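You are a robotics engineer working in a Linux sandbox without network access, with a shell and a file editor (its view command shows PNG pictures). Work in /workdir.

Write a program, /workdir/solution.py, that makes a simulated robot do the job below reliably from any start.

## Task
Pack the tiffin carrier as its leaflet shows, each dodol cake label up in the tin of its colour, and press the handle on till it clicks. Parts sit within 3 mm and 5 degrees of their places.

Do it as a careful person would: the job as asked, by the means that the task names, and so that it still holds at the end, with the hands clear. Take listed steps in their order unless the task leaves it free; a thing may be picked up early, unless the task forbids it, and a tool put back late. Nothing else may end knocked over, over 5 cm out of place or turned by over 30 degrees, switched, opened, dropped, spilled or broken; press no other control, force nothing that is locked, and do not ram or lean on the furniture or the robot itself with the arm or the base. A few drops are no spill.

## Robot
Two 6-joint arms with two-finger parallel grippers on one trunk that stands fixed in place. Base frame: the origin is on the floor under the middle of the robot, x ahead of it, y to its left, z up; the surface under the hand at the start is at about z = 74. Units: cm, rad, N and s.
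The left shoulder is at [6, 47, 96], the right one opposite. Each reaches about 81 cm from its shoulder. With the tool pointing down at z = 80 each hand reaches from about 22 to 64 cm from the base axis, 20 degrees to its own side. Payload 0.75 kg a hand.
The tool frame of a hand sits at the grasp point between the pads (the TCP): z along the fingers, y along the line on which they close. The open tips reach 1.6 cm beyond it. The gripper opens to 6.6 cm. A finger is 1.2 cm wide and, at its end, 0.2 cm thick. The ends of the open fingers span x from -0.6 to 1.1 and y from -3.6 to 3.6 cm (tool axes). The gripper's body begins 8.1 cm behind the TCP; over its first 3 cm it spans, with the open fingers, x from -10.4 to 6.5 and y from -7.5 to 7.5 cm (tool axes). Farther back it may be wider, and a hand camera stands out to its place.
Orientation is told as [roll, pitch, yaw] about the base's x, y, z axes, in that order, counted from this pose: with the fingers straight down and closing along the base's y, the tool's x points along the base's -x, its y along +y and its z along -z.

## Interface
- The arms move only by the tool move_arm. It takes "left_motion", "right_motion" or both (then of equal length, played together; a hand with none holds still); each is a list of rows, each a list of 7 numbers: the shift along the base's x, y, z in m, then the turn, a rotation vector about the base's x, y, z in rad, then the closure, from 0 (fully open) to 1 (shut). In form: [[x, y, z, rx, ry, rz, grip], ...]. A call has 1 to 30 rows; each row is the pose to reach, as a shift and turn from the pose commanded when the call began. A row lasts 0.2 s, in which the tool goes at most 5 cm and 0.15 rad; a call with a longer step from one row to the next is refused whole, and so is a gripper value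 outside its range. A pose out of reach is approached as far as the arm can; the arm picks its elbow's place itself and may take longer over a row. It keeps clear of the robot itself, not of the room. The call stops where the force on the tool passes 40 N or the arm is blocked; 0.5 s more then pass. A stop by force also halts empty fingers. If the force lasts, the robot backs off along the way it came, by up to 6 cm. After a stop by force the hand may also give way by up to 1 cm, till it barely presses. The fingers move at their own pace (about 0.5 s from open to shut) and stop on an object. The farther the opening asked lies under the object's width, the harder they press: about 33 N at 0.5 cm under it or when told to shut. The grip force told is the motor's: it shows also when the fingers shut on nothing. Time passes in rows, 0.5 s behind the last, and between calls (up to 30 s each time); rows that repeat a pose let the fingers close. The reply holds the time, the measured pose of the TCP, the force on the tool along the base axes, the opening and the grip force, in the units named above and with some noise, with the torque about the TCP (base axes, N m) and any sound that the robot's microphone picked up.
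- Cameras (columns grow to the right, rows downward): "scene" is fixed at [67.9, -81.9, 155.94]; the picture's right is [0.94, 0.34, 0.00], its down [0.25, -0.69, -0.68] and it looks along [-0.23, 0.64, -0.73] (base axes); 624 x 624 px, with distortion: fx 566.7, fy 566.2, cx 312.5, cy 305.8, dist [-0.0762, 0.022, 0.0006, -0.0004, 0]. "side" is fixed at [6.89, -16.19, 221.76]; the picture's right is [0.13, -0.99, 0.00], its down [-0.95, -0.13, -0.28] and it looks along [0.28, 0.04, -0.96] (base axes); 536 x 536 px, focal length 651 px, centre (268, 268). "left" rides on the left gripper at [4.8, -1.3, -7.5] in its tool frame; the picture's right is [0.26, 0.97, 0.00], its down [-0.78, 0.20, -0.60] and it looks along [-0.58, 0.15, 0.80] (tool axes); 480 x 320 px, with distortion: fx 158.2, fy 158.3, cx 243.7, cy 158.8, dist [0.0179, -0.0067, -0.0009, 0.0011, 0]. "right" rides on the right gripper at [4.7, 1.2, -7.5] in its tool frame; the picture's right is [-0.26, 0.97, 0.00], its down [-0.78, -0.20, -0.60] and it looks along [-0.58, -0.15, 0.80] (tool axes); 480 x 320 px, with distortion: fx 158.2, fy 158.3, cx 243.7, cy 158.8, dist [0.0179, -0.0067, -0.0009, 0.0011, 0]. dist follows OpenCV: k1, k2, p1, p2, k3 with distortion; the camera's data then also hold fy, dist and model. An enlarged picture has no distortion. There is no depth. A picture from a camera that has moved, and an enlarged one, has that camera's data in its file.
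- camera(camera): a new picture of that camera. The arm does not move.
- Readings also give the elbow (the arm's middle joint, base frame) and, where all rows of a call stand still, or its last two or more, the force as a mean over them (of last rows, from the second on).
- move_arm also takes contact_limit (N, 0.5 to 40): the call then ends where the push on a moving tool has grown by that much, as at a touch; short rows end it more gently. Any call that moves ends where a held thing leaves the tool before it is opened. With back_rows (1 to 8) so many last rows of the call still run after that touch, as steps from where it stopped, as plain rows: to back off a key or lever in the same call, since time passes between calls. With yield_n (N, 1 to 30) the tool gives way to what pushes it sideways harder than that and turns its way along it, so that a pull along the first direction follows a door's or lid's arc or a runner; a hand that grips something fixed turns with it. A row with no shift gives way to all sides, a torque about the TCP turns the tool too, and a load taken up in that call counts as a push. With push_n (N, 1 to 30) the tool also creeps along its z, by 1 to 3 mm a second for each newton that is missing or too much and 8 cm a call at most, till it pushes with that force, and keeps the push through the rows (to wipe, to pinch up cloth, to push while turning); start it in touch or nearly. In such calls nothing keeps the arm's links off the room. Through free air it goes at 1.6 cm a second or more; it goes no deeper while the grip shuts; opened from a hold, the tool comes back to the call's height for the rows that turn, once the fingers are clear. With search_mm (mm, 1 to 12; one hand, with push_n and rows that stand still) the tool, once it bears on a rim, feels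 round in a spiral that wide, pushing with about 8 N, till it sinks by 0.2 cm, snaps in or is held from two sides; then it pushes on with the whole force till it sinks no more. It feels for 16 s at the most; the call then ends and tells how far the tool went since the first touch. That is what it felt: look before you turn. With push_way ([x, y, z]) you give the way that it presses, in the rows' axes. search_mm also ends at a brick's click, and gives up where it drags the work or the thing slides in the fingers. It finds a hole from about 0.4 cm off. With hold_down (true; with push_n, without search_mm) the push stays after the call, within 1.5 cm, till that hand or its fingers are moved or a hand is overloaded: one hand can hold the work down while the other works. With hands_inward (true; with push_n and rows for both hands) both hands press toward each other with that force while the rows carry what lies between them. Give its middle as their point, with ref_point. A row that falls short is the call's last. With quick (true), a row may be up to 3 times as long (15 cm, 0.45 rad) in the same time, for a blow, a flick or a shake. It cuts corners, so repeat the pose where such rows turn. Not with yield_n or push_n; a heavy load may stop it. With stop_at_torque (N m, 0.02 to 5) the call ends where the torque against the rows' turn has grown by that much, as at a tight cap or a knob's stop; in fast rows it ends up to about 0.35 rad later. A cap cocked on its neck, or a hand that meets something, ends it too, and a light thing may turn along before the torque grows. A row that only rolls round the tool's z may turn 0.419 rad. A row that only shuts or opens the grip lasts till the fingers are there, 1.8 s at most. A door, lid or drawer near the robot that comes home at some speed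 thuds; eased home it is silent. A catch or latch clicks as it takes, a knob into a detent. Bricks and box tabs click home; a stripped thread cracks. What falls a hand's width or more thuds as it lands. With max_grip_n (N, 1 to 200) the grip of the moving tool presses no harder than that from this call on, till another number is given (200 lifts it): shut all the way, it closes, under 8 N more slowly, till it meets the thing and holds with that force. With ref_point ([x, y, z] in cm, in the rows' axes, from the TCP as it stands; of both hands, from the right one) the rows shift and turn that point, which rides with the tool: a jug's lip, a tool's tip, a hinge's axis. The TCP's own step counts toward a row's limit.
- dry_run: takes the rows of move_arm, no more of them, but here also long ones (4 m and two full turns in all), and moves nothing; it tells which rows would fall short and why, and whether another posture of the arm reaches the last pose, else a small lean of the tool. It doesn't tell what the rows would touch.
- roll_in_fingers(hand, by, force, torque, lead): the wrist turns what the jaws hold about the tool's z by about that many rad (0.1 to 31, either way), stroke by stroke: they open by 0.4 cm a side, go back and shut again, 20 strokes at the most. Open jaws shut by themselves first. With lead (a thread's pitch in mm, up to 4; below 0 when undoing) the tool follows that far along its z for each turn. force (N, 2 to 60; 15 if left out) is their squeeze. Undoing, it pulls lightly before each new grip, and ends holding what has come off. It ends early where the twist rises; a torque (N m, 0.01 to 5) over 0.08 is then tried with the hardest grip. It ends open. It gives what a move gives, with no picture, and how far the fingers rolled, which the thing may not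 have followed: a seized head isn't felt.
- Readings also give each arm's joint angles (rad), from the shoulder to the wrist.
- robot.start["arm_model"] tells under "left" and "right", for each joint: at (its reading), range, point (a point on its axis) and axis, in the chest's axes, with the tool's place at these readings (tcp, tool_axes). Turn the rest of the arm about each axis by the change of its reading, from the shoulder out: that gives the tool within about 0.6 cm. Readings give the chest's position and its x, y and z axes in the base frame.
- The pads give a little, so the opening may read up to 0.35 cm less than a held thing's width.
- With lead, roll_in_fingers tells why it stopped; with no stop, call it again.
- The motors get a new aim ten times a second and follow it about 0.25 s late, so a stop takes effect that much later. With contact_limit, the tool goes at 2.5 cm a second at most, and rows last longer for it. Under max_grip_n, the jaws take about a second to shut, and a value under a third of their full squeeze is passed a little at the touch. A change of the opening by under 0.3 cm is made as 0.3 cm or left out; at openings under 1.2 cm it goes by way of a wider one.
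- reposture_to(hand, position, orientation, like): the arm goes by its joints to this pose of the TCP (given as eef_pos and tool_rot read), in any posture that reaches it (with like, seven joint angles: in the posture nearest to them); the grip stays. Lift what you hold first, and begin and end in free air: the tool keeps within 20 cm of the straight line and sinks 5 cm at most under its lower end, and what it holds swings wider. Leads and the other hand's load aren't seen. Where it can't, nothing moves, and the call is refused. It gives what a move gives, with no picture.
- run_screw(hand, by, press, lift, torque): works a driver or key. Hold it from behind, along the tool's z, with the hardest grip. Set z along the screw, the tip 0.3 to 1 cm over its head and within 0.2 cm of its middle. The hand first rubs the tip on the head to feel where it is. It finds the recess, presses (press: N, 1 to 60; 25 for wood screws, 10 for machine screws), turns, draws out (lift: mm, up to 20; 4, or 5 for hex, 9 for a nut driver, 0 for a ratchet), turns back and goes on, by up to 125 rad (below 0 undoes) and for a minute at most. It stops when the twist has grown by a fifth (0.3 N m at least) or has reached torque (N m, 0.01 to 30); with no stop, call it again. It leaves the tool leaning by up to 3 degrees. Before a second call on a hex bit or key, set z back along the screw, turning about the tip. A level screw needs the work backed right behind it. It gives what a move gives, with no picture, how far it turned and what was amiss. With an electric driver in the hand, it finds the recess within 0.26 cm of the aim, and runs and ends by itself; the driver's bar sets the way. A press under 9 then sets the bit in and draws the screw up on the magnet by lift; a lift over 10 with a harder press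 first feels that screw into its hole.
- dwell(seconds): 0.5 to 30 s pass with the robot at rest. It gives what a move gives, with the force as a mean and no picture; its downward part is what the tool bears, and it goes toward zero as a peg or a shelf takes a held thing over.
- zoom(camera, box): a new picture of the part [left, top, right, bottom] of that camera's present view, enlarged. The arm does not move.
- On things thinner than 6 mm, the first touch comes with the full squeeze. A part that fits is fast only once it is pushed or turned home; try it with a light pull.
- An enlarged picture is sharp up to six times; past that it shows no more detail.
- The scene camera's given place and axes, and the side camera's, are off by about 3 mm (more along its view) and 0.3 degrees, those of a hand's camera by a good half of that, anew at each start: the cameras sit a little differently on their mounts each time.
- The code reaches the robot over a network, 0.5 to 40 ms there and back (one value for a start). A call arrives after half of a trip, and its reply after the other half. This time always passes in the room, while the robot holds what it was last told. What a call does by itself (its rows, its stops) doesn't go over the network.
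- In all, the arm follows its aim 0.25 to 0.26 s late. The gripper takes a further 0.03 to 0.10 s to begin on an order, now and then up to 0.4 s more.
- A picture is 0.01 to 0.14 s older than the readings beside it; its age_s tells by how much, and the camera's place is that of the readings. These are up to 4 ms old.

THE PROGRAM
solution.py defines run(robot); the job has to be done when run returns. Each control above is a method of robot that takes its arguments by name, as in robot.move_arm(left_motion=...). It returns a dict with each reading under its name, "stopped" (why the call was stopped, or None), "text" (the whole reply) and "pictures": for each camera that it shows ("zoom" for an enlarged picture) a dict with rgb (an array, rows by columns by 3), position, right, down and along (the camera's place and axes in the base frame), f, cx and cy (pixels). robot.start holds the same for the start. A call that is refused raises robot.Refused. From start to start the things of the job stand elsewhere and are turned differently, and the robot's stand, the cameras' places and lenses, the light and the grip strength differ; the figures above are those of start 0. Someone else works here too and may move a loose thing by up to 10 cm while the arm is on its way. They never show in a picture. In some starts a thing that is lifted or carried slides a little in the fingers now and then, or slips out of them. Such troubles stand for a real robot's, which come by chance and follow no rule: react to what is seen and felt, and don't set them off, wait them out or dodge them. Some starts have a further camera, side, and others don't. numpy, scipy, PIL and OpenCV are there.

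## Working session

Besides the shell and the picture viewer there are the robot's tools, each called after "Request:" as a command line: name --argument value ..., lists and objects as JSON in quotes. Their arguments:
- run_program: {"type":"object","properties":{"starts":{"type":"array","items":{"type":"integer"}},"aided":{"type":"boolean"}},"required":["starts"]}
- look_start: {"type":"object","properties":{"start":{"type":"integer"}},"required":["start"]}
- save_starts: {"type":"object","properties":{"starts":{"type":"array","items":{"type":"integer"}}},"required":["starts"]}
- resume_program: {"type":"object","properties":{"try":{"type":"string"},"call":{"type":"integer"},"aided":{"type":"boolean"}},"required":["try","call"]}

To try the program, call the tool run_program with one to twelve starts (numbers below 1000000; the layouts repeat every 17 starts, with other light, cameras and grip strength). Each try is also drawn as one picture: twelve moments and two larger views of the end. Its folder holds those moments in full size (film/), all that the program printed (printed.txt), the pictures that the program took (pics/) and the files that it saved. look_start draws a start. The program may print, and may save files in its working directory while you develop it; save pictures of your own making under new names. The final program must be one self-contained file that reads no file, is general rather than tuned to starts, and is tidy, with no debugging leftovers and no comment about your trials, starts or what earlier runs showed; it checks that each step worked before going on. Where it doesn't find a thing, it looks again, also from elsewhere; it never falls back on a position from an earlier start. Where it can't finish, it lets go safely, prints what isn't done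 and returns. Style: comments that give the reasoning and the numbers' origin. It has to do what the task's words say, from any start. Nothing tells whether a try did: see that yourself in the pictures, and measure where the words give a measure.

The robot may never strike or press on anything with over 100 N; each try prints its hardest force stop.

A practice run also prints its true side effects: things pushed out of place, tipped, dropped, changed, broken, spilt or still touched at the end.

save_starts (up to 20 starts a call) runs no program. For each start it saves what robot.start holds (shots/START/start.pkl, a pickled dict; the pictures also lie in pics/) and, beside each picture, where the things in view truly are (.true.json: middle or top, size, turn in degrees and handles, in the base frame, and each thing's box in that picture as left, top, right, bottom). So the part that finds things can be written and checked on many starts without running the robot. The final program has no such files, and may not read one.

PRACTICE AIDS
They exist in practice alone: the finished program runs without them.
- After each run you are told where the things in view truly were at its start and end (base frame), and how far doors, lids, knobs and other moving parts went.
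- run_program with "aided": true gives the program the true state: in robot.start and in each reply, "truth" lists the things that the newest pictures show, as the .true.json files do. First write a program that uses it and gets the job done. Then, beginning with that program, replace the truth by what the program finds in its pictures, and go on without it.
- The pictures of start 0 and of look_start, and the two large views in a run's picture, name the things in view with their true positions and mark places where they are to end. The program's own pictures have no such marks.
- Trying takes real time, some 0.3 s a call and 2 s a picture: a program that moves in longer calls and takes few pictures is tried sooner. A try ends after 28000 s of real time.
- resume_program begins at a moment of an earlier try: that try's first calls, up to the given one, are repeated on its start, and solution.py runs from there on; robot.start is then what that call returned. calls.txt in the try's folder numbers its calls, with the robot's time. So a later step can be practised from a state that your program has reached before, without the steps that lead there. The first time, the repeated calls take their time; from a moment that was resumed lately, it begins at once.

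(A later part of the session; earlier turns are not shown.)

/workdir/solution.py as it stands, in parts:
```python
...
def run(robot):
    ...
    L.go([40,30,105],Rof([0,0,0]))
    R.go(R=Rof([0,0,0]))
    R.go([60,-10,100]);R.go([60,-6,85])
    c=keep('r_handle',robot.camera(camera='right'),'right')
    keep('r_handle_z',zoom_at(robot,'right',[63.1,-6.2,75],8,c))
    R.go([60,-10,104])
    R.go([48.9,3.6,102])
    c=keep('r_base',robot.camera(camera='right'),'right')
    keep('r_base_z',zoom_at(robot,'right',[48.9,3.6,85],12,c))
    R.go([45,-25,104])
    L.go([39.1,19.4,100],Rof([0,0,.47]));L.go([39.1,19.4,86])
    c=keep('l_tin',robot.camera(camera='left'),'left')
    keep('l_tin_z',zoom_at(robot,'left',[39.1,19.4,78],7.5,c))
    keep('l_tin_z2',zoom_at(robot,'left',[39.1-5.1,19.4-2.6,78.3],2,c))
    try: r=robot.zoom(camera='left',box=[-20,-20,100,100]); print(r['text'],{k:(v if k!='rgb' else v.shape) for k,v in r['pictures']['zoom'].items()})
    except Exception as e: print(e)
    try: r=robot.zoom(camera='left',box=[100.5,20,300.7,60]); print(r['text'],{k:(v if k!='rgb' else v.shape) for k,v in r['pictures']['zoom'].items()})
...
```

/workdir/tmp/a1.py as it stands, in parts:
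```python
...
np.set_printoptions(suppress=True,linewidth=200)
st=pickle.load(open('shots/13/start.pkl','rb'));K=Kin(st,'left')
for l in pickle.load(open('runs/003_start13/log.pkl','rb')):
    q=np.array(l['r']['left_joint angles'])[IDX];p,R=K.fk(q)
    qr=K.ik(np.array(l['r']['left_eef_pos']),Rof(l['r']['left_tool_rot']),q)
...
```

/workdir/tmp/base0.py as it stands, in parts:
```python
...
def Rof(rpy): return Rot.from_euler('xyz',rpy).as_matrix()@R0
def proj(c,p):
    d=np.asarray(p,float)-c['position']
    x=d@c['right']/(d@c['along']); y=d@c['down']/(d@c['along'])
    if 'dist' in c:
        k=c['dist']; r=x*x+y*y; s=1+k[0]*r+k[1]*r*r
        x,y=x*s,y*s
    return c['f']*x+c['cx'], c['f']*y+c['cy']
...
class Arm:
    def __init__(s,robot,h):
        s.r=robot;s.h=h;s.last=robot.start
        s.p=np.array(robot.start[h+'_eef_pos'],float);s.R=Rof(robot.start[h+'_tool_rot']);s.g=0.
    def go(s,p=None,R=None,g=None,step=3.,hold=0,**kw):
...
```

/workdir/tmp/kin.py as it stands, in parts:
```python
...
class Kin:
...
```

View /workdir/tmp/m1.png

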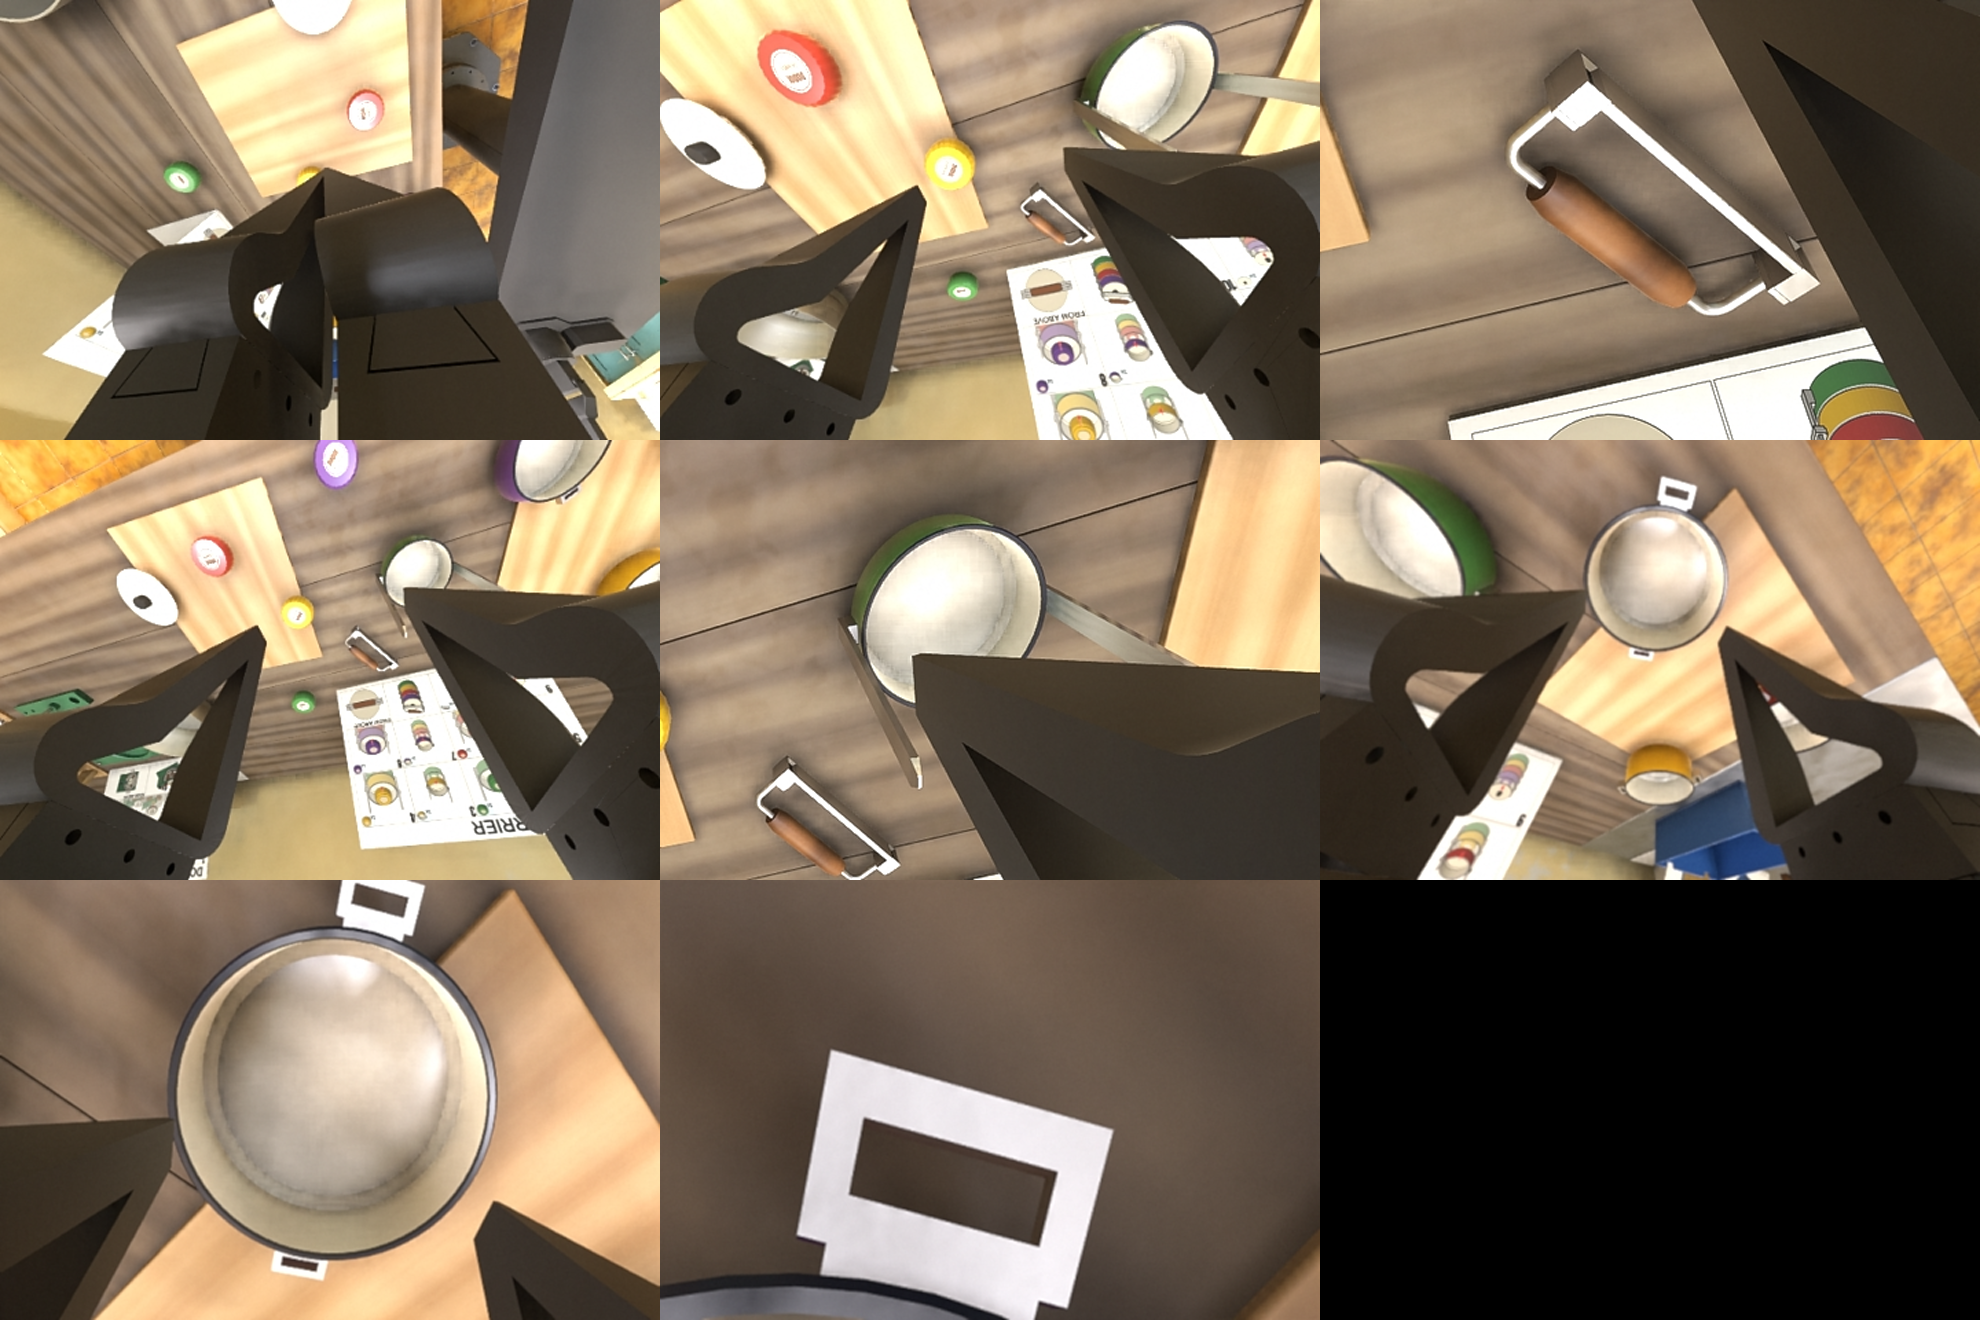

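```bash
cd /workdir; cat > tmp/a2.py <<'E'
import pickle,sys;sys.path.insert(0,'tmp')
from kin import *;from base0 import *
np.set_printoptions(suppress=True,linewidth=200)
LOG,P=pickle.load(open('runs/005_start13/log.pkl','rb'))
for l in LOG:
    h=l['h'];r=l['r'];print(h,l['p'],r[h+'_eef_pos'],r[h+'_tool_rot'],r[h+'_joint angles'],r['stopped'], r['text'][:150].replace('\n','|') if not r['text'].startswith('time') else '')
print(LOG[7]['r']['text'][-600:])
st=pickle.load(open('shots/13/start.pkl','rb'));K=Kin(st,'right')
print(K.pt,K.rng,np.linalg.norm(K.pt[2]-K.pt[1]),np.linalg.norm(K.pt[4]-K.pt[2]),np.linalg.norm(K.tcp-K.pt[4]))
c=P['l_tin_z'];im=c['rgb'][...,::-1].copy()
for a in np.linspace(0,6.28,60):
    u,v=proj(c,[39.1+4.95*np.cos(a),19.4+4.95*np.sin(a),79.3]);cv2.circle(im,(int(u),int(v)),1,(0,0,255),-1)
c=P['r_base_z'];im2=c['rgb'][...,::-1].copy()
for a in np.linspace(0,6.28,60):
    u,v=proj(c,[48.9+4.95*np.cos(a),3.6+4.95*np.sin(a),78.5]);cv2.circle(im2,(int(u),int(v)),1,(0,0,255),-1)
cv2.imwrite('tmp/m1.png',np.hstack([im,im2]))
E
python3 tmp/a2.py
```

```text
left [ 40.  30. 105.] [40.38, 29.91, 104.78] [0.0, 0.007, 0.005] [0.459, 0.087, 0.0, 1.504, 0.003, 1.557, 0.464] None 
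right [ 42. -30. 105.] [41.58, -30.44, 104.85] [-0.011, 0.004, 0.005] [0.44, 0.117, 0.0, 1.463, -0.007, 1.571, 0.433] None 
right [ 42. -30. 105.] [41.89, -30.1, 104.99] [0.011, -0.005, 1.566] [0.435, 0.131, 0.0, 1.44, 0.009, 1.578, -1.131] None 
right [ 45. -15. 108.] [45.12, -15.01, 107.82] [-0.019, 0.004, 0.001] [0.689, 0.674, 0.0, 0.482, -0.012, 2.002, 0.682] None 
left [ 45.  18. 112.] [45.1, 17.96, 112.09] [-1.192, 0.0, 0.01] [0.264, 0.162, 0.0, 1.58, 1.225, 1.255, -0.065] None 
right [ 45. -15. 108.] [45.21, -14.86, 107.24] [0.018, 0.005, 1.569] [0.684, 0.67, 0.0, 0.511, 0.007, 1.977, -0.883] None 
left [ 40.  30. 105.] [40.35, 29.84, 104.8] [-0.01, 0.002, 0.002] [0.459, 0.08, 0.0, 1.513, 0.01, 1.546, 0.461] None 
right [ 45. -15. 108.] [45.19, -15.07, 107.71] [-0.021, 0.003, 0.005] [0.689, 0.672, 0.0, 0.49, -0.014, 1.995, 0.677] None 
right [ 60. -10. 100.] [46.32, -14.56, 107.08] [-0.018, 0.002, 0.001] [0.682, 0.81, 0.0, 0.25, -0.016, 2.094, 0.672] None 
right [60. -6. 85.] [46.42, -10.84, 92.53] [-0.014, -0.005, 0.004] [0.735, 0.728, 0.0, 0.906, -0.014, 1.513, 0.731] None 
right [ 60. -10. 104.] [46.28, -13.54, 106.31] [-0.012, -0.007, 0.002] [0.698, 0.824, 0.0, 0.253, -0.016, 2.07, 0.689] None 
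right [ 48.9   3.6 102. ] [40.91, -7.22, 105.28] [-0.014, -0.009, 0.009] [0.855, 0.852, 0.0, 0.234, -0.016, 2.061, 0.84] None 
right [ 45. -25. 104.] [37.16, -35.69, 107.09] [-0.012, 0.002, -0.004] [0.354, -0.089, 0.0, 1.639, -0.01, 1.599, 0.358] None 
left [ 39.1  19.4 100. ] [38.91, 19.6, 100.1] [0.012, 0.0, 0.465] [0.696, 0.253, 0.0, 1.435, -0.003, 1.466, 1.161] None 
left [39.1 19.4 86. ] [38.99, 19.32, 86.48] [-0.003, -0.007, 0.471] [0.7, 0.393, 0.0, 1.702, -0.005, 1.042, 1.173] None 
t_opening: 6.6
left_finger_force: 0.1
left_joint angles: [0.459, 0.079, 0.0, 1.515, 0.007, 1.546, 0.461]
left_elbow: [13.37, 43.3, 125.4]
right_eef_pos: [45.19, -15.07, 107.71]
right_tool_rot: [-0.021, 0.003, 0.005]
right_wrist_force: [-10.9, -9.6, -8.2]
right_moment: [0.15, -0.15, 0.01]
right_opening: 6.6
right_finger_force: 0.2
right_joint angles: [0.689, 0.672, 0.0, 0.49, -0.014, 1.995, 0.677]
right_elbow: [24.01, -32.18, 115.8]
right joints allow a turn about the tool's z of: [2.269, -3.665]
chest position: [0.01, 0.01, 95.98]
chest axes: [[1.0, 0.0, 0.0], [0.0, 1.0, 0.0], [0.0, 0.0, 1.0]]
[[  6.01 -46.99  91.18]
 [  6.01 -46.99  95.98]
 [ 11.98 -50.45 125.78]
 [ 29.27 -60.45 124.83]
 [ 37.92 -65.46 124.36]
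 [ 37.66 -65.3  113.89]] [[-3.05433  3.05433]
 [-1.81514  1.22173]
 [ 0.03491  3.10669]
 [-3.05433  3.05433]
 [-1.8326   2.19911]
 [-3.05433  3.05433]] 30.588437357929873 30.003334814650177 19.978263187774857
```

View /workdir/tmp/m1.png

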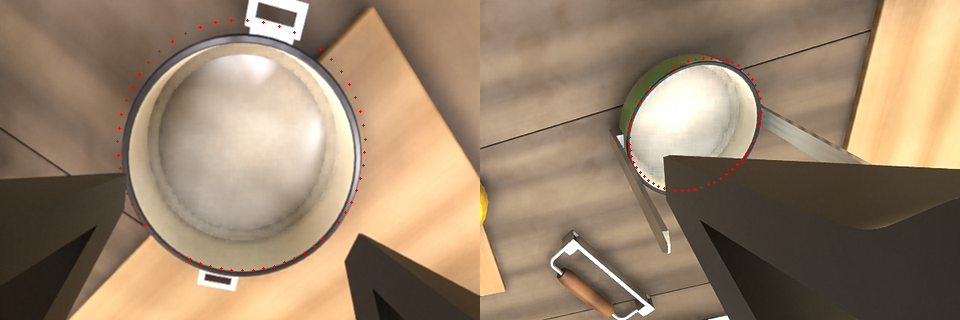

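```bash
mkdir -p /workdir/src; cd /workdir
cat > tmp/k2.py <<'E'
import math
import numpy as np
from scipy.spatial.transform import Rotation

X, Y, Z = np.eye(3)
DOWN = np.diag([-1.0, 1.0, -1.0])

def unit(v): return np.asarray(v, float) / np.linalg.norm(v)
def turn(v):
    v = np.asarray(v, float); a = math.sqrt(v @ v)
    if a < 1e-12: return np.eye(3)
    x, y, z = v / a
    K = np.array([[0, -z, y], [z, 0, -x], [-y, x, 0]])
    return np.eye(3) + math.sin(a) * K + (1 - math.cos(a)) * K @ K
def rotvec(R): return Rotation.from_matrix(R).as_rotvec()
def pose(R=np.eye(3), p=(0, 0, 0)):
    T = np.eye(4); T[:3, :3] = R; T[:3, 3] = p; return T
def inv(T): return pose(T[:3, :3].T, -T[:3, :3].T @ T[:3, 3])
def wrap(a): return (a + np.pi) % (2 * np.pi) - np.pi

UPPER, FORE, HAND = np.array([6.0, 0, 30.0]), 30.0, 20.0
LINK_TO_TOOL = np.array([[0, 0, 1.0], [0, 1, 0], [-1, 0, 0]])
class Chain:
    def __init__(s, start, hand):
        m = start['arm_model'][hand]
        s.shoulder = np.array(m['point'][1]) + start['chest position']
        s.sign = np.array([-1, 1, 1, -1, 1, -1.]) if hand == 'left' else np.ones(6)
        s.range = np.array(m['range'])[[0, 1, 3, 4, 5, 6]]
    def fk(s, q):
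        q = q * s.sign
        A = turn(Z * q[0]); B = A @ turn(Y * (q[1] + q[2] - np.pi / 2))
        R = B @ turn(X * q[3]) @ turn(Y * q[4]) @ turn(X * q[5])
        return pose(R @ LINK_TO_TOOL, s.shoulder + A @ turn(Y * q[1]) @ UPPER + B[:, 0] * FORE + R[:, 0] * HAND)
    def ik(s, T, near=None):
        w = T[:3, 3] - HAND * T[:3, 2] - s.shoulder
        d = np.linalg.norm(w); u = np.linalg.norm(UPPER)
        if d >= u + FORE: return None
        q0 = math.atan2(w[1], w[0]); up = math.atan2(w[2], math.hypot(w[0], w[1]))
        a = math.acos((u * u + d * d - FORE ** 2) / (2 * u * d)); b = math.acos((FORE ** 2 + d * d - u * u) / (2 * FORE * d))
        q1 = math.atan2(UPPER[2], UPPER[0]) - up - a; q2 = b - up - q1 + np.pi / 2
        W = (turn(Z * q0) @ turn(Y * (b - up))).T @ T[:3, :3] @ LINK_TO_TOOL.T
        q = np.array([q0, q1, q2, math.atan2(W[1, 0], -W[2, 0]), math.acos(np.clip(W[0, 0], -1, 1)), math.atan2(W[0, 1], W[0, 2])]) * s.sign
        return q
E
cat > tmp/a3.py <<'E'
import pickle,sys;sys.path.insert(0,'tmp')
from k2 import *;from base0 import Rof
np.set_printoptions(suppress=True,linewidth=200,precision=3)
LOG,P=pickle.load(open('runs/005_start13/log.pkl','rb'))
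st=pickle.load(open('shots/13/start.pkl','rb'))
for l in LOG[:8]:
    h=l['h'];r=l['r'];K=Chain(st,h);T=pose(Rof(r[h+'_tool_rot']),r[h+'_eef_pos']);q=np.array(r[h+'_joint angles'])[[0,1,3,4,5,6]]
    print(h,K.ik(T)-q,K.fk(q)[:3,3]-T[:3,3],np.abs(K.fk(K.ik(T))-T).max())
for s in range(17):
    st=pickle.load(open(f'shots/{s}/start.pkl','rb'));print(Chain(st,'left').shoulder,end=' ')
E
python3 tmp/a3.py
```

```text
left [ 0.001 -0.002  0.001  0.     0.001  0.001] [ 0.073  0.011 -0.04 ] 1.4210854715202004e-14
right [-0.    -0.002  0.001 -0.001 -0.     0.002] [ 0.021  0.051 -0.05 ] 7.105427357601002e-15
right [ 0.    -0.002  0.001  0.     0.002  0.   ] [ 0.064  0.011 -0.056] 3.552713678800501e-15
right [ 0.001 -0.002  0.002 -0.001 -0.001  0.002] [ 0.039 -0.017 -0.051] 1.4210854715202004e-14
left [-0.001 -0.001  0.002  0.001  0.001  0.001] [ 0.016 -0.048  0.011] 7.105427357601002e-15
right [-0.    -0.003  0.002  0.001  0.001  0.001] [ 0.056  0.041 -0.068] 1.4210854715202004e-14
left [-0.    -0.001 -0.001 -0.     0.002 -0.001] [ 0.017 -0.033 -0.06 ] 1.4210854715202004e-14
right [ 0.    -0.003  0.003 -0.002 -0.     0.001] [ 0.033  0.047 -0.059] 4.263256414560601e-14
[ 6.   46.99 96.  ] [ 5.99 47.   96.  ] [ 6.01 47.01 96.01] [ 5.99 47.   95.99] [ 6.   46.99 96.  ] [ 6.02 47.01 95.98] [ 6.01 46.99 96.01] [ 6.02 47.01 96.  ] [ 6.03 46.99 95.99] [ 6.01 46.99 96.  ] [ 6. 47. 96.] [ 6.02 46.99 96.01] [ 5.99 47.   95.99] [ 6.01 47.01 95.98] [ 6.   47.   96.01] [ 6.01 47.02 96.01] [ 6.   46.98 96.01] 
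```

```bash
cd /workdir; (cat tmp/base0.py tmp/k2.py; cat <<'E'
def run(robot):
    H=('left','right');K={h:Chain(robot.start,h) for h in H}
    rd=lambda r,h: pose(Rof(r[h+'_tool_rot']),r[h+'_eef_pos'])
    aim={h:rd(robot.start,h) for h in H};log=[]
    def go(T,hold=0):
        n=max(int(np.ceil(max(np.linalg.norm(T[h][:3,3]-aim[h][:3,3])/3,np.linalg.norm(rotvec(T[h][:3,:3]@aim[h][:3,:3].T))/.13,1e-3))) for h in H)
        kw={h+'_motion':[[*map(float,(T[h][:3,3]-aim[h][:3,3])*min(i,n)/n/100),*map(float,rotvec(T[h][:3,:3]@aim[h][:3,:3].T)*min(i,n)/n),0] for i in range(1,n+1+hold)] for h in H}
        r=robot.move_arm(**kw);aim.update(T)
        log.append({h:(K[h].ik(T[h]),K[h].ik(rd(r,h)),r[h+'_wrist_force']) for h in H})
    for p in ([36,30,100],[38,16,92],[48,35,86]):
        T={'left':pose(DOWN,p),'right':pose(DOWN,np.array(p)*[1,-1,1])};go(T)
        q={h:K[h].ik(T[h]) for h in H}
        for d in [40,3,3,3,3,3,3,-60,-3,-3,-3,-3,-3,-3]:
            for h in H:q[h]=q[h]+d/1000*np.array([1,1,-1,1,1,1])
            go({h:K[h].fk(q[h]) for h in H})
    pickle.dump(log,open('log.pkl','wb'))
E
) > solution.py
```

```text
(no output)
```

Request:
run_program --starts '[20,21,22]'

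```text
start 20: the program ran to its end; ended at 37 s after 45 calls; force stops 0; side effects: none; picture: runs/006_start20/film.png
truly, at the start (base frame, cm): green tiffin tin middle [52.1, 2.9, 83.9], turned -106.0 degrees; green dodol cake middle [37.3, -41.7, 75.7], turned 145.0 degrees; yellow tiffin tin middle [60.4, 41.7, 77.0], turned -44.0 degrees; yellow dodol cake middle [34.9, -6.5, 75.3], turned -146.0 degrees; red tiffin tin middle [41.9, 45.3, 76.8], turned -178.0 degrees; red dodol cake middle [35.5, -31.6, 76.1], turned -28.0 degrees; purple tiffin tin middle [35.7, 4.9, 76.2], turned -179.0 degrees; purple dodol cake middle [63.1, -34.7, 76.0], turned -76.0 degrees; tiffin lid middle [50.9, -39.1, 76.2], turned 88.0 degrees; tiffin handle middle [60.2, -22.1, 75.8], turned -31.0 degrees; tiffin cake board middle [48.0, -27.3, 74.4], turned -92.0 degrees; tiffin tin board middle [48.2, 30.2, 74.4], turned -91.0 degrees
truly, at the end (base frame, cm): green tiffin tin middle [52.1, 2.9, 83.9], turned -106.0 degrees; green dodol cake middle [37.3, -41.7, 75.7], turned 145.0 degrees; yellow tiffin tin middle [60.4, 41.7, 77.0], turned -44.0 degrees; yellow dodol cake middle [34.9, -6.5, 75.3], turned -146.0 degrees; red tiffin tin middle [41.9, 45.3, 76.8], turned -178.0 degrees; red dodol cake middle [35.5, -31.6, 76.1], turned -28.0 degrees; purple tiffin tin middle [35.7, 4.9, 76.2], turned -179.0 degrees; purple dodol cake middle [63.1, -34.7, 76.0], turned -76.0 degrees; tiffin lid middle [50.9, -39.1, 76.2], turned 88.0 degrees; tiffin handle middle [60.2, -22.1, 75.8], turned -31.0 degrees; tiffin tin board middle [48.2, 30.2, 74.4], turned -91.0 degrees; tiffin cake board middle [48.0, -27.3, 74.4], turned -92.0 degrees;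 stirrer pan middle [68.0, -56.5, 77.6], turned -90.0 degrees; blue syrup pan middle [69.0, 63.0, 77.7], turned 0.0 degrees

start 21: the program ran to its end; ended at 38 s after 45 calls; force stops 0; side effects: none; picture: runs/006_start21/film.png
truly, at the start (base frame, cm): green tiffin tin middle [49.3, 0.7, 83.9], turned -79.0 degrees; green dodol cake middle [56.9, -27.5, 76.1], turned 55.0 degrees; yellow tiffin tin middle [59.4, 30.2, 77.0], turned -76.0 degrees; yellow dodol cake middle [31.6, -23.2, 75.9], turned -171.0 degrees; red tiffin tin middle [35.4, 34.3, 77.0], turned 90.0 degrees; red dodol cake middle [45.5, -18.6, 76.1], turned -105.0 degrees; purple tiffin tin middle [36.0, 12.5, 76.2], turned -99.0 degrees; purple dodol cake middle [34.8, -1.1, 75.3], turned -102.0 degrees; tiffin lid middle [45.2, -38.2, 76.2], turned -119.0 degrees; tiffin handle middle [58.8, -14.4, 75.7], turned -157.0 degrees; tiffin tin board middle [46.6, 33.5, 74.4], turned -90.0 degrees; tiffin cake board middle [47.1, -26.2, 74.4], turned -95.0 degrees
truly, at the end (base frame, cm): green tiffin tin middle [49.3, 0.7, 83.9], turned -79.0 degrees; green dodol cake middle [56.9, -27.5, 76.1], turned 55.0 degrees; yellow tiffin tin middle [59.4, 30.2, 77.0], turned -76.0 degrees; yellow dodol cake middle [31.6, -23.2, 75.9], turned -171.0 degrees; red tiffin tin middle [35.4, 34.3, 77.0], turned 90.0 degrees; red dodol cake middle [45.5, -18.6, 76.1], turned -105.0 degrees; purple tiffin tin middle [36.0, 12.5, 76.2], turned -99.0 degrees; purple dodol cake middle [34.8, -1.1, 75.3], turned -102.0 degrees; tiffin lid middle [45.2, -38.2, 76.2], turned -119.0 degrees; tiffin handle middle [58.8, -14.4, 75.7], turned -157.0 degrees; tiffin tin board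 middle [46.6, 33.5, 74.4], turned -90.0 degrees; tiffin cake board middle [47.1, -26.2, 74.4], turned -95.0 degrees; stirrer pan middle [68.0, -56.5, 77.6], turned -90.0 degrees; blue syrup pan middle [69.0, 63.0, 77.7], turned 0.0 degrees; tiffin leaflet middle [78.1, 3.1, 87.3], turned -91.0 degrees

start 22: the program ran to its end; ended at 37 s after 45 calls; force stops 0; side effects: none; picture: runs/006_start22/film.png
truly, at the start (base frame, cm): green tiffin tin middle [45.5, -2.3, 83.9], turned -103.0 degrees; green dodol cake middle [32.5, -51.9, 75.3], turned 149.0 degrees; yellow tiffin tin middle [47.2, 37.1, 77.0], turned 142.0 degrees; yellow dodol cake middle [57.3, -5.7, 75.3], turned -174.0 degrees; red tiffin tin middle [32.3, 31.9, 77.0], turned -90.0 degrees; red dodol cake middle [36.4, -23.2, 76.1], turned 24.0 degrees; purple tiffin tin middle [38.1, 15.5, 77.0], turned 58.0 degrees; purple dodol cake middle [45.4, -28.1, 76.1], turned 17.0 degrees; tiffin lid middle [40.3, -38.1, 76.2], turned -99.0 degrees; tiffin handle middle [56.0, -36.5, 75.7], turned -80.0 degrees; tiffin cake board middle [41.5, -33.7, 74.4], turned -99.0 degrees; tiffin tin board middle [41.5, 26.4, 74.4], turned -90.0 degrees
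truly, at the end (base frame, cm): green tiffin tin middle [45.5, -2.3, 83.9], turned -103.0 degrees; green dodol cake middle [32.5, -51.9, 75.3], turned 149.0 degrees; yellow tiffin tin middle [47.2, 37.1, 77.0], turned 142.0 degrees; yellow dodol cake middle [57.3, -5.7, 75.3], turned -174.0 degrees; red tiffin tin middle [32.3, 31.9, 77.0], turned -90.0 degrees; red dodol cake middle [36.4, -23.2, 76.1], turned 24.0 degrees; purple tiffin tin middle [38.1, 15.5, 77.0], turned 58.0 degrees; purple dodol cake middle [45.4, -28.1, 76.1], turned 17.0 degrees; tiffin lid middle [40.3, -38.1, 76.2], turned -99.0 degrees; tiffin handle middle [56.0, -36.5, 75.7], turned -80.0 degrees; tiffin cake board middle [41.5, -33.7, 74.4], turned -99.0 degrees; tiffin tin board middle [41.5, 26.4, 74.4], turned -90.0 degrees; blue syrup pan middle [64.0, 58.0, 77.7], turned 0.0 degrees; stirrer pan middle [63.0, -61.5, 77.6], turned -90.0 degrees; tiffin leaflet middle [75.4, -2.5, 87.3], turned -101.0 degrees
```

```bash
cd /workdir; cat > tmp/a4.py <<'E'
import pickle,glob,numpy as np
np.set_printoptions(suppress=True,linewidth=220)
for d in sorted(glob.glob('runs/*'))[-3:]:
    L=pickle.load(open(d+'/log.pkl','rb'))
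    for h in ('left','right'):
        S=np.array([l[h][0]-l[h][1] for l in L]).reshape(3,15,6)*1000
        for k in range(3):
            a,b=S[k,1:8],S[k,8:]
            print(d[-2:],h[0],'c',((a.mean(0)+b.mean(0))/2).round(0),'w',((a.mean(0)-b.mean(0))/2).round(0),'sd',((a.std(0)+b.std(0))/2).round(1))
    print(S[1].T.round(0).astype(int)[[1,2,4]])
E
python3 tmp/a4.py
```

```text
20 l c [ 1. -1. -2. -1. -3.  3.] w [-0.  8. -6.  6.  4. -0.] sd [1.8 1.5 2.  1.9 2.9 2. ]
20 l c [ -0.  -2. -10.   4.   0.  -2.] w [ 1. 13. -6.  4.  4.  1.] sd [1.3 2.5 3.1 1.8 3.9 2.2]
20 l c [ 3. -2. -9. -5.  1.  6.] w [ 3. 13. -8.  3.  6.  3.] sd [1.4 2.1 3.  2.1 2.9 1.9]
20 r c [ 5.  1.  4. -7. -7.  4.] w [ 3. 10. -6.  4.  5.  4.] sd [1.5 2.6 2.8 1.6 3.4 2.2]
20 r c [ 1.  2. -9. -3.  1.  1.] w [ 1. 12. -5.  5.  3.  1.] sd [1.2 1.5 2.  1.8 1.8 2.1]
20 r c [  5.   3. -10. -13.  -1.   9.] w [ 1. 15. -8.  6.  5. -0.] sd [1.5 1.4 1.8 2.4 1.8 3. ]
[[ 18  14  15  15  14  11  14  16  -8  -8  -9 -11 -12 -12 -10]
 [-21 -13 -16 -16 -13 -10 -12 -15  -6  -7  -6  -5  -3  -2  -1]
 [  0   1   7   7   5   1   4   7  -3  -2   0  -2   0  -3  -2]]
21 l c [ 3.  2. -6. -5. -0.  5.] w [  3.  11. -10.   4.   6.   5.] sd [1.3 1.5 2.1 1.4 2.  2.5]
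21 l c [  2.   2. -18.  -1.   8.   2.] w [  1.  15. -10.   4.   4.   2.] sd [1.3 2.  2.6 1.5 3.1 2.3]
21 l c [  6.   1. -13. -11.   2.  12.] w [  1.  16. -10.   5.   5.  -0.] sd [1.4 2.2 2.8 2.8 1.8 3. ]
21 r c [  5.   6.   2.  -8. -11.   7.] w [ 1.  9. -5.  5.  3.  0.] sd [1.4 1.8 2.7 2.4 2.6 1.6]
21 r c [  4.   8. -16.  -5.   2.   5.] w [ 1. 15. -8.  5.  4.  2.] sd [1.6 1.2 1.6 2.3 2.3 2.7]
21 r c [  9.   8. -15. -16.  -3.  17.] w [  2.  15. -11.   4.   8.   1.] sd [1.4 1.4 2.4 2.  2.4 3.2]
[[ 27  24  23  25  23  21  23  21  -6  -4  -8  -7  -7  -8  -7]
 [-29 -24 -21 -24 -25 -23 -25 -22 -10 -11  -7  -6  -7  -6  -9]
 [ -1   5   4   8   9   6   9   3   1   2  -3  -5  -2  -4  -1]]
22 l c [ 2.  3. -6. -2. -0.  1.] w [ 3. 11. -9.  4.  4.  1.] sd [1.8 1.5 2.1 2.  2.2 2.7]
22 l c [  2.   3. -17.   2.   5.   0.] w [ 3. 14. -9.  4.  4.  2.] sd [0.7 2.2 2.4 2.8 2.2 2. ]
22 l c [  5.   2. -19.  -7.   8.   9.] w [ 2. 14. -7.  4.  3.  2.] sd [1.8 1.7 2.2 2.8 2.6 1.7]
22 r c [ 4.  2.  2. -8. -6.  6.] w [ 2. 10. -6.  5.  3.  0.] sd [1.6 1.7 3.1 2.  3.2 2.4]
22 r c [  2.   3. -10.  -3.   3.   2.] w [ 1. 15. -9.  6.  5. -0.] sd [1.2 1.9 2.8 1.9 2.7 1.5]
22 r c [  6.   6. -13. -13.  -1.  13.] w [ 2. 14. -9.  4.  5.  0.] sd [1.3 1.9 2.1 2.6 2.1 3.7]
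[[ 12  17  19  15  17  19  19  20 -17 -12 -10 -12 -14 -11 -11]
 [ -7 -20 -19 -15 -18 -19 -23 -24   4   0  -4  -2   1  -5  -2]
 [-11   9  10   3   5   8   8  10  -6  -4   0  -2  -6   3   0]]
```

```bash
cd /workdir; cat > src/10_maths.py <<'E'
import math

import cv2
import numpy as np
from scipy import ndimage
from scipy.spatial.transform import Rotation

# ----------------------------------------------------------------------------
# Poses: 4 x 4 matrices, lengths in cm, angles in rad
# ----------------------------------------------------------------------------

X, Y, Z = np.eye(3)
DOWN = np.diag([-1.0, 1.0, -1.0])  # the tool's axes at roll = pitch = yaw = 0
DEG = math.pi / 180
norm = np.linalg.norm


class Trouble(Exception):
    """A step did not work; the text says what was seen or felt."""


def unit(v):
    v = np.asarray(v, float)
    return v / np.maximum(norm(v, axis=-1, keepdims=True), 1e-12)


def turn(v):
    """The rotation matrix of a rotation vector."""
    return cv2.Rodrigues(np.asarray(v, float).reshape(3, 1))[0]


def rotvec(R):
    return Rotation.from_matrix(R).as_rotvec()


def swing(a, b):
    """The shortest rotation that takes direction a to direction b."""
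    axis = np.cross(unit(a), unit(b))
    return turn(unit(axis) * math.atan2(norm(axis), unit(a) @ unit(b)))


def pose(R=np.eye(3), p=(0, 0, 0)):
    T = np.eye(4)
    T[:3, :3], T[:3, 3] = R, p
    return T


def upright(p, yaw=0.0):
    return pose(turn(Z * yaw), p)


def inverse(T):
    return pose(T[:3, :3].T, -T[:3, :3].T @ T[:3, 3])


def moved(T, points):
    return np.asarray(points, float) @ T[:3, :3].T + T[:3, 3]


def shifted(T, step):
    return pose(T[:3, :3], T[:3, 3] + step)


def nudged(T, d):
    """T shifted by d[:3] and turned about its own origin by d[3:], in base axes."""
    return pose(turn(d[3:]) @ T[:3, :3], T[:3, 3] + d[:3])


def difference(A, B):
    """The d for which nudged(A, d) is B."""
    return np.r_[B[:3, 3] - A[:3, 3], rotvec(B[:3, :3] @ A[:3, :3].T)]


def yaw_of(T):
    return math.atan2(T[1, 0], T[0, 0])


def tilt_of(T):
    return math.acos(np.clip(T[2, 2], -1, 1))


def wrap(angle, period=2 * math.pi):
    return (angle + period / 2) % period - period / 2


def heading(angle):
    angle = np.asarray(angle, float)
    return np.stack([np.cos(angle), np.sin(angle), 0 * angle], -1)

E
cat > src/20_arm.py <<'E'

# ----------------------------------------------------------------------------
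# The arms
# ----------------------------------------------------------------------------

FULL_OPENING = 6.6
# Link lengths, from the joint points of robot.start["arm_model"].
UPPER_ARM, FOREARM, WRIST_TO_TCP = np.array([5.96, 0, 30.0]), 30.0, 20.0
LINK_TO_TOOL = np.array([[0, 0, 1.0], [0, 1, 0], [-1, 0, 0]])
JOINTS = [0, 1, 3, 4, 5, 6]  # the third of the seven readings is a fixed joint
# Friction makes each joint trail its command by about this much (measured by
# stepping the joints to and fro); a little less is made up for, so that a
# correction falls short rather than overshoots.
JOINT_LAG = 0.85 * np.array([2.5, 13, 8.5, 4.5, 4.5, 2]) / 1000


class Arm:
    """One arm: its kinematics, and moves that make up for the joints' friction.

    All poses here are poses as the motors read them. Rows are always reckoned
    from the latest reading, so a stopped call leaves nothing out of step.
    """

    def __init__(self, robot, hand, readings):
        self.robot, self.hand, self.readings = robot, hand, readings
        model = robot.start["arm_model"][hand]
        self.shoulder = np.array(model["point"][1]) + robot.start["chest position"]
        self.limits = np.array(model["range"])[JOINTS]
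        self.side = 1 if hand == "left" else -1
        self.mirror = np.array([-self.side, 1, 1, -self.side, 1, -self.side])
        self.trailing = np.zeros(6)  # -1..1: on which side of its play each joint lies
        self.closure = 0.0

    @property
    def tool(self):
        R = Rotation.from_euler("xyz", self.readings[self.hand + "_tool_rot"]).as_matrix()
        return pose(R @ DOWN, self.readings[self.hand + "_eef_pos"])

    @property
    def joints(self):
        return self.solve(self.tool, np.array(self.readings[self.hand + "_joint angles"])[JOINTS])

    @property
    def opening(self):
        return self.readings[self.hand + "_opening"]

    def links(self, q):
        """Elbow, wrist and tool pose at joint angles q."""
        q = q * self.mirror
        waist = turn(Z * q[0])
        fore = waist @ turn(Y * (q[1] + q[2] - math.pi / 2))
        hand = fore @ turn(X * q[3]) @ turn(Y * q[4]) @ turn(X * q[5])
        elbow = self.shoulder + waist @ turn(Y * q[1]) @ UPPER_ARM
        wrist = elbow + FOREARM * fore[:, 0]
        return elbow, wrist, pose(hand @ LINK_TO_TOOL, wrist + WRIST_TO_TCP * hand[:, 0])

    def stretch(self, T):
        """Distance from shoulder to wrist; the arm is straight at 60.6."""
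        return norm(T[:3, 3] - WRIST_TO_TCP * T[:3, 2] - self.shoulder)

    def solve(self, T, near=None):
        """Joint angles for a tool pose, elbow up; with near, the wrist posture next to it."""
        w = T[:3, 3] - WRIST_TO_TCP * T[:3, 2] - self.shoulder
        upper = norm(UPPER_ARM)
        d = np.clip(norm(w), 5, upper + FOREARM - 1e-3)
        waist, rise = math.atan2(w[1], w[0]), math.atan2(w[2], math.hypot(w[0], w[1]))
        shoulder = (math.atan2(UPPER_ARM[2], UPPER_ARM[0]) - rise
                    - math.acos((upper ** 2 + d * d - FOREARM ** 2) / (2 * upper * d)))
        dip = math.acos((FOREARM ** 2 + d * d - upper ** 2) / (2 * FOREARM * d)) - rise
        W = (turn(Z * waist) @ turn(Y * dip)).T @ T[:3, :3] @ LINK_TO_TOOL.T
        q = self.mirror * [waist, shoulder, dip - shoulder + math.pi / 2,
                           math.atan2(W[1, 0], -W[2, 0]), math.acos(np.clip(W[0, 0], -1, 1)),
                           math.atan2(W[0, 1], W[0, 2])]
        if near is not None:
            flipped = q * [1, 1, 1, 1, -1, 1] + [0, 0, 0, math.pi, 0, math.pi]
            q = min((near + wrap(k - near) for k in (q, flipped)), key=lambda k: norm(k - near))
        return q

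    def reaches(self, T, stretch=59.3, margin=0.12):
        """Whether T can be held with room for corrections, the wrist bent well off straight."""
        if not 22 < self.stretch(T) < stretch:
            return False
        q = self.solve(T)
        return bool(np.all(q > self.limits[:, 0] + margin) and np.all(q < self.limits[:, 1] - margin)
                    and q[4] > 0.25 and abs(q[3]) < 2.0)

    def note(self, reply):
        self.readings.update({k: v for k, v in reply.items() if k != "pictures"})
        return reply

    def follow(self, path, rest=0, **options):
        """Go through the poses of path, one to a row, and stay for rest more rows."""
        path = list(path) + [path[-1]] * rest
        while path:
            part, path = path[:30], path[30:]
            q = self.joints
            origin = self.links(q + JOINT_LAG * self.trailing)[2]
            rows, last = [], np.zeros(6)
            for T in part:
                ahead = self.solve(T, q)
                # A joint counts as having turned round once it is to go back by 2 mrad.
                self.trailing = np.clip(self.trailing + (ahead - q) / 0.001, -1, 1)
                q = ahead
                d = difference(origin, self.links(q + JOINT_LAG * self.trailing)[2])
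                # Rows are refused beyond 5 cm and 0.15 rad.
                d = last + (d - last) / max(1, norm((d - last)[:3]) / 4.9, norm((d - last)[3:]) / 0.145)
                rows.append([*map(float, d[:3] / 100), *map(float, d[3:]), self.closure])
                last = d
            reply = self.note(self.robot.move_arm(**{self.hand + "_motion": rows}, **options))
            if reply["stopped"]:
                break
        return reply

    def line(self, goal, step=3.0, start=None):
        """Poses along the straight line to goal, step cm or 0.12 rad apart."""
        start = self.tool if start is None else start
        d = difference(start, goal)
        count = max(1, math.ceil(max(norm(d[:3]) / step, norm(d[3:]) / 0.12)))
        return [nudged(start, d * k / count) for k in range(1, count + 1)]

    def sweep(self, goal, step=3.0, start=None):
        """Like line, but the tool turns as the joints would, so no joint meets its limit."""
        start = self.tool if start is None else start
        a, b = self.solve(start), self.solve(goal)
        count = max(1, math.ceil(max(norm(goal[:3, 3] - start[:3, 3]) / step, np.abs(b - a).max() / 0.11,
                                     norm(difference(start, goal)[3:]) / 0.11)))
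        return [pose(self.links(a + (b - a) * k / count)[2][:3, :3],
                     start[:3, 3] + (goal[:3, 3] - start[:3, 3]) * k / count) for k in range(1, count + 1)]

    def go(self, goal, step=3.0, **options):
        return self.follow(self.line(goal, step), **options)

    def settle(self, goal, within=0.1, tries=6):
        """Go to goal and correct till the readings are within so many cm of it."""
        for _ in range(tries):
            d = difference(self.tool, goal)
            if norm(d[:3]) < within and norm(d[3:]) < within / 8:
                break
            self.go(goal, 1.5)

    def grip(self, opening, force=None):
        self.closure = float(np.clip(1 - opening / FULL_OPENING, 0, 1))
        options = {} if force is None else {"max_grip_n": force}
        return self.note(self.robot.move_arm(
            **{self.hand + "_motion": [[0, 0, 0, 0, 0, 0, self.closure]] * 3}, **options))

E
cat > tmp/dev.py <<'E'

import pickle
class Rec:
    """records all calls"""
    def __init__(s,robot): s._r=robot; s.start=robot.start; s.Refused=robot.Refused; s.log=[('start',{},robot.start)]
    def __getattr__(s,n):
        def f(**kw):
            r=getattr(s._r,n)(**kw); s.log.append((n,kw,r)); return r
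        return f
    def tag(s,name,**kw): s.log.append(('tag',dict(name=name,**kw),{}))
    def save(s): pickle.dump(s.log,open('log.pkl','wb'))
def dproj(c,p):
    d=np.asarray(p,float)-c['position']
    x=d@c['right']/(d@c['along']); y=d@c['down']/(d@c['along'])
    return c['f']*x+c['cx'], c['f']*y+c['cy']
def dzoom(robot,cam,p,w,arm=None):
    c=dict(robot.start['pictures'][cam])
    if arm is not None:
        T0=pose(Rotation.from_euler('xyz',robot.start[cam+'_tool_rot']).as_matrix()@DOWN,robot.start[cam+'_eef_pos'])
        D=arm.tool@inverse(T0); c['position']=moved(D,c['position'])
        for k in ('right','down','along'): c[k]=D[:3,:3]@c[k]
    u,v=dproj(c,p); d=norm(np.array(p)-c['position']); h=w*c['f']/d
    H,W=c['rgb'].shape[:2]; h=min(h,H/2); u=np.clip(u,h,W-h); v=np.clip(v,h,H-h)
    return robot.zoom(camera=cam,box=[int(u-h),int(v-h),int(u+h),int(v+h)])
def dlook(arm,P,d,r):
    cam=np.array([4.75,-1.25*arm.side,-7.5]); sight=unit([-.33,.1*arm.side,.94]); best=None; d=unit(d)
    for roll in np.arange(0,6.28,.1):
        R=turn(d*roll)@swing(sight,d); T=pose(R,np.array(P)-r*d-R@cam)
        if arm.reaches(T):
            s=abs(arm.solve(T)[5])*.3+R[2,0]
            if best is None or s<best[0]: best=(s,T)
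    return None if best is None else best[1]
E
cat src/10_maths.py src/20_arm.py tmp/dev.py > solution.py; cat >> solution.py <<'E'
def run(robot):
    robot=Rec(robot)
    try: job(robot)
    finally: robot.save()
def job(robot):
    rd=dict(robot.start);L=Arm(robot,'left',rd);R=Arm(robot,'right',rd)
    def to(a,p,Rm,z=None):
        T=pose(Rm,p);a.follow(a.sweep(T));a.settle(T,.15,3)
    def look(a,P,d,r,w,name):
        T=dlook(a,P,d,r)
        if T is None: print('no reach',name);return
        a.follow(a.sweep(T));robot.tag(name);dzoom(robot,a.hand,P,w,a)
    Rz=lambda a: turn(Z*a*DEG)@DOWN
    to(R,[36,-36,102],Rz(0));to(L,[30,25,108],Rz(0))
    B=np.array([45.3,-5.1,74]);a=heading(-103*DEG);b=heading(-193*DEG)
    tip=B-5.7*a+19.5*Z
    look(L,tip,[.1,-1,-.3],14,1.5,'tip_face')
    look(L,tip,[.9,-.4,-.3],14,1.5,'tip_edge')
    look(L,B+10*Z,[.7,-.5,-.5],26,12,'base_a');robot.tag('base_a2');dzoom(robot,'left',B+3*Z,7,L)
    look(L,B+10*Z,[.3,-.7,-.6],26,12,'base_b');robot.tag('base_b2');dzoom(robot,'left',B+3*Z,7,L)
    to(L,[30,25,108],Rz(0))
    # tin
    g=np.array([32.7,31.7,78.8])+4.8*heading((-14-90)*DEG)
    to(L,g+8*Z,Rz(-14));robot.tag('tin_above');robot.camera(camera='left');to(L,g,Rz(-14));L.grip(0);print('tin',L.opening,rd['left_finger_force'],rd['left_wrist_force'])
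    L.go(shifted(L.tool,15*Z));robot.tag('tin_held');robot.camera(camera='left')
    to(L,[33,10,100],Rz(0));P=np.array([33,14.8,98.5])
    look(R,P,[.2,1,-.5],22,7,'tin_a')
    to(L,[33,10,100],Rz(-90));P=np.array([37.8,10,98.5])
    look(R,P,[.2,1,-.5],20,7,'tin_b');look(R,P,[.2,1,-.1],20,7,'tin_c')
    to(L,[33,10,100],turn(-X*.9)@Rz(-90));robot.tag('tin_d');dzoom(robot,'right',P,7,R)
    to(R,[36,-36,102],Rz(0))
    to(L,g+12*Z,Rz(-14));to(L,g,Rz(-14));L.grip(3);L.go(shifted(L.tool,20*Z));L.grip(6.6)
    # lid
    g=np.array([43.5,-44.7,77.9]);to(R,g+8*Z,Rz(0));robot.tag('lid_above');dzoom(robot,'right',g-1.5*Z,7,R);to(R,g,Rz(0));R.grip(0);print('lid',R.opening)
    R.go(shifted(R.tool,22*Z));robot.tag('lid_held');robot.camera(camera='right');to(R,[30,-12,103],Rz(0));P=np.array([30,-12,101])
    look(L,P,[.2,-1,-.1],18,6,'lid_a');to(R,[30,-12,103],turn(X*.7)@Rz(0));robot.tag('lid_b');dzoom(robot,'left',P,6,L)
    to(R,g+20*Z,Rz(0));to(R,g,Rz(0));R.grip(6.6);R.go(shifted(R.tool,10*Z))
    # handle
    to(R,[50.8,-26,85],Rz(88));robot.tag('handle_above');dzoom(robot,'right',[50.8,-26,76],8,R)
    for c in ('scene','side'): robot.tag('handle_'+c);dzoom(robot,c,[50.8,-26,76],8)
    to(R,[36,-36,102],Rz(0));to(L,[30,25,108],Rz(0))
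    for c in ('scene','side'):
        robot.tag('handle2_'+c);dzoom(robot,c,[50.8,-26,76],8)
        robot.tag('base_'+c);dzoom(robot,c,B+10*Z,12)
    # base
    g=B+4.8*b+4*Z;to(R,g+20*Z,Rz(77));to(R,g+6*Z,Rz(77));R.grip(3.5);robot.tag('base_above');robot.camera(camera='right');to(R,g,Rz(77));R.grip(0);print('base',R.opening)
    R.go(shifted(R.tool,1*Z));R.go(shifted(R.tool,[-3,-7,0]),1);R.go(shifted(R.tool,-1*Z),.5);R.grip(3.5);R.go(shifted(R.tool,22*Z))
E
```

```text
(no output)
```

Request:
run_program --starts '[15]'

```text
start 15: the program ran to its end; ended at 140 s after 116 calls; force stops 0; side effects: none; picture: runs/007_start15/film.png
truly, at the start (base frame, cm): green tiffin tin middle [45.3, -5.1, 83.9], turned -103.0 degrees; green dodol cake middle [28.3, -37.8, 76.0], turned -89.0 degrees; yellow tiffin tin middle [67.4, 26.2, 76.2], turned -18.0 degrees; yellow dodol cake middle [57.4, -0.9, 75.3], turned 104.0 degrees; red tiffin tin middle [32.7, 31.7, 77.0], turned -14.0 degrees; red dodol cake middle [30.4, -4.2, 75.3], turned -177.0 degrees; purple tiffin tin middle [39.2, 16.2, 77.0], turned 150.0 degrees; purple dodol cake middle [31.1, -51.9, 75.9], turned 38.0 degrees; tiffin lid middle [43.5, -44.7, 76.2], turned -89.0 degrees; tiffin handle middle [50.8, -26.0, 75.8], turned 88.0 degrees; tiffin tin board middle [43.6, 23.3, 74.4], turned -89.0 degrees; tiffin cake board middle [43.7, -38.0, 74.4], turned -88.0 degrees; tiffin leaflet middle [76.0, -9.0, 87.3], turned -93.0 degrees
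truly, at the end (base frame, cm): green tiffin tin middle [42.1, -12.3, 83.9], turned -103.0 degrees; green dodol cake middle [28.3, -37.8, 76.0], turned -89.0 degrees; yellow tiffin tin middle [67.4, 26.2, 76.2], turned -18.0 degrees; yellow dodol cake middle [57.4, -0.9, 75.3], turned 104.0 degrees; red tiffin tin middle [33.4, 30.9, 77.0], turned -20.0 degrees; red dodol cake middle [30.4, -4.2, 75.3], turned -177.0 degrees; purple tiffin tin middle [39.2, 16.2, 77.0], turned 150.0 degrees; purple dodol cake middle [31.1, -51.9, 75.9], turned 38.0 degrees; tiffin lid middle [43.4, -44.7, 76.2], turned -89.0 degrees; tiffin handle middle [50.8, -26.0, 75.8], turned 88.0 degrees; tiffin tin board middle [43.6, 23.3, 74.4], turned -89.0 degrees; tiffin cake board middle [43.7, -38.0, 74.4], turned -88.0 degrees; tiffin leaflet middle [76.0, -9.0, 87.3], turned -93.0 degrees
tin 0.18 32.7 [5.2, -5.0, -0.7]
lid 2.08
base 0.21
```

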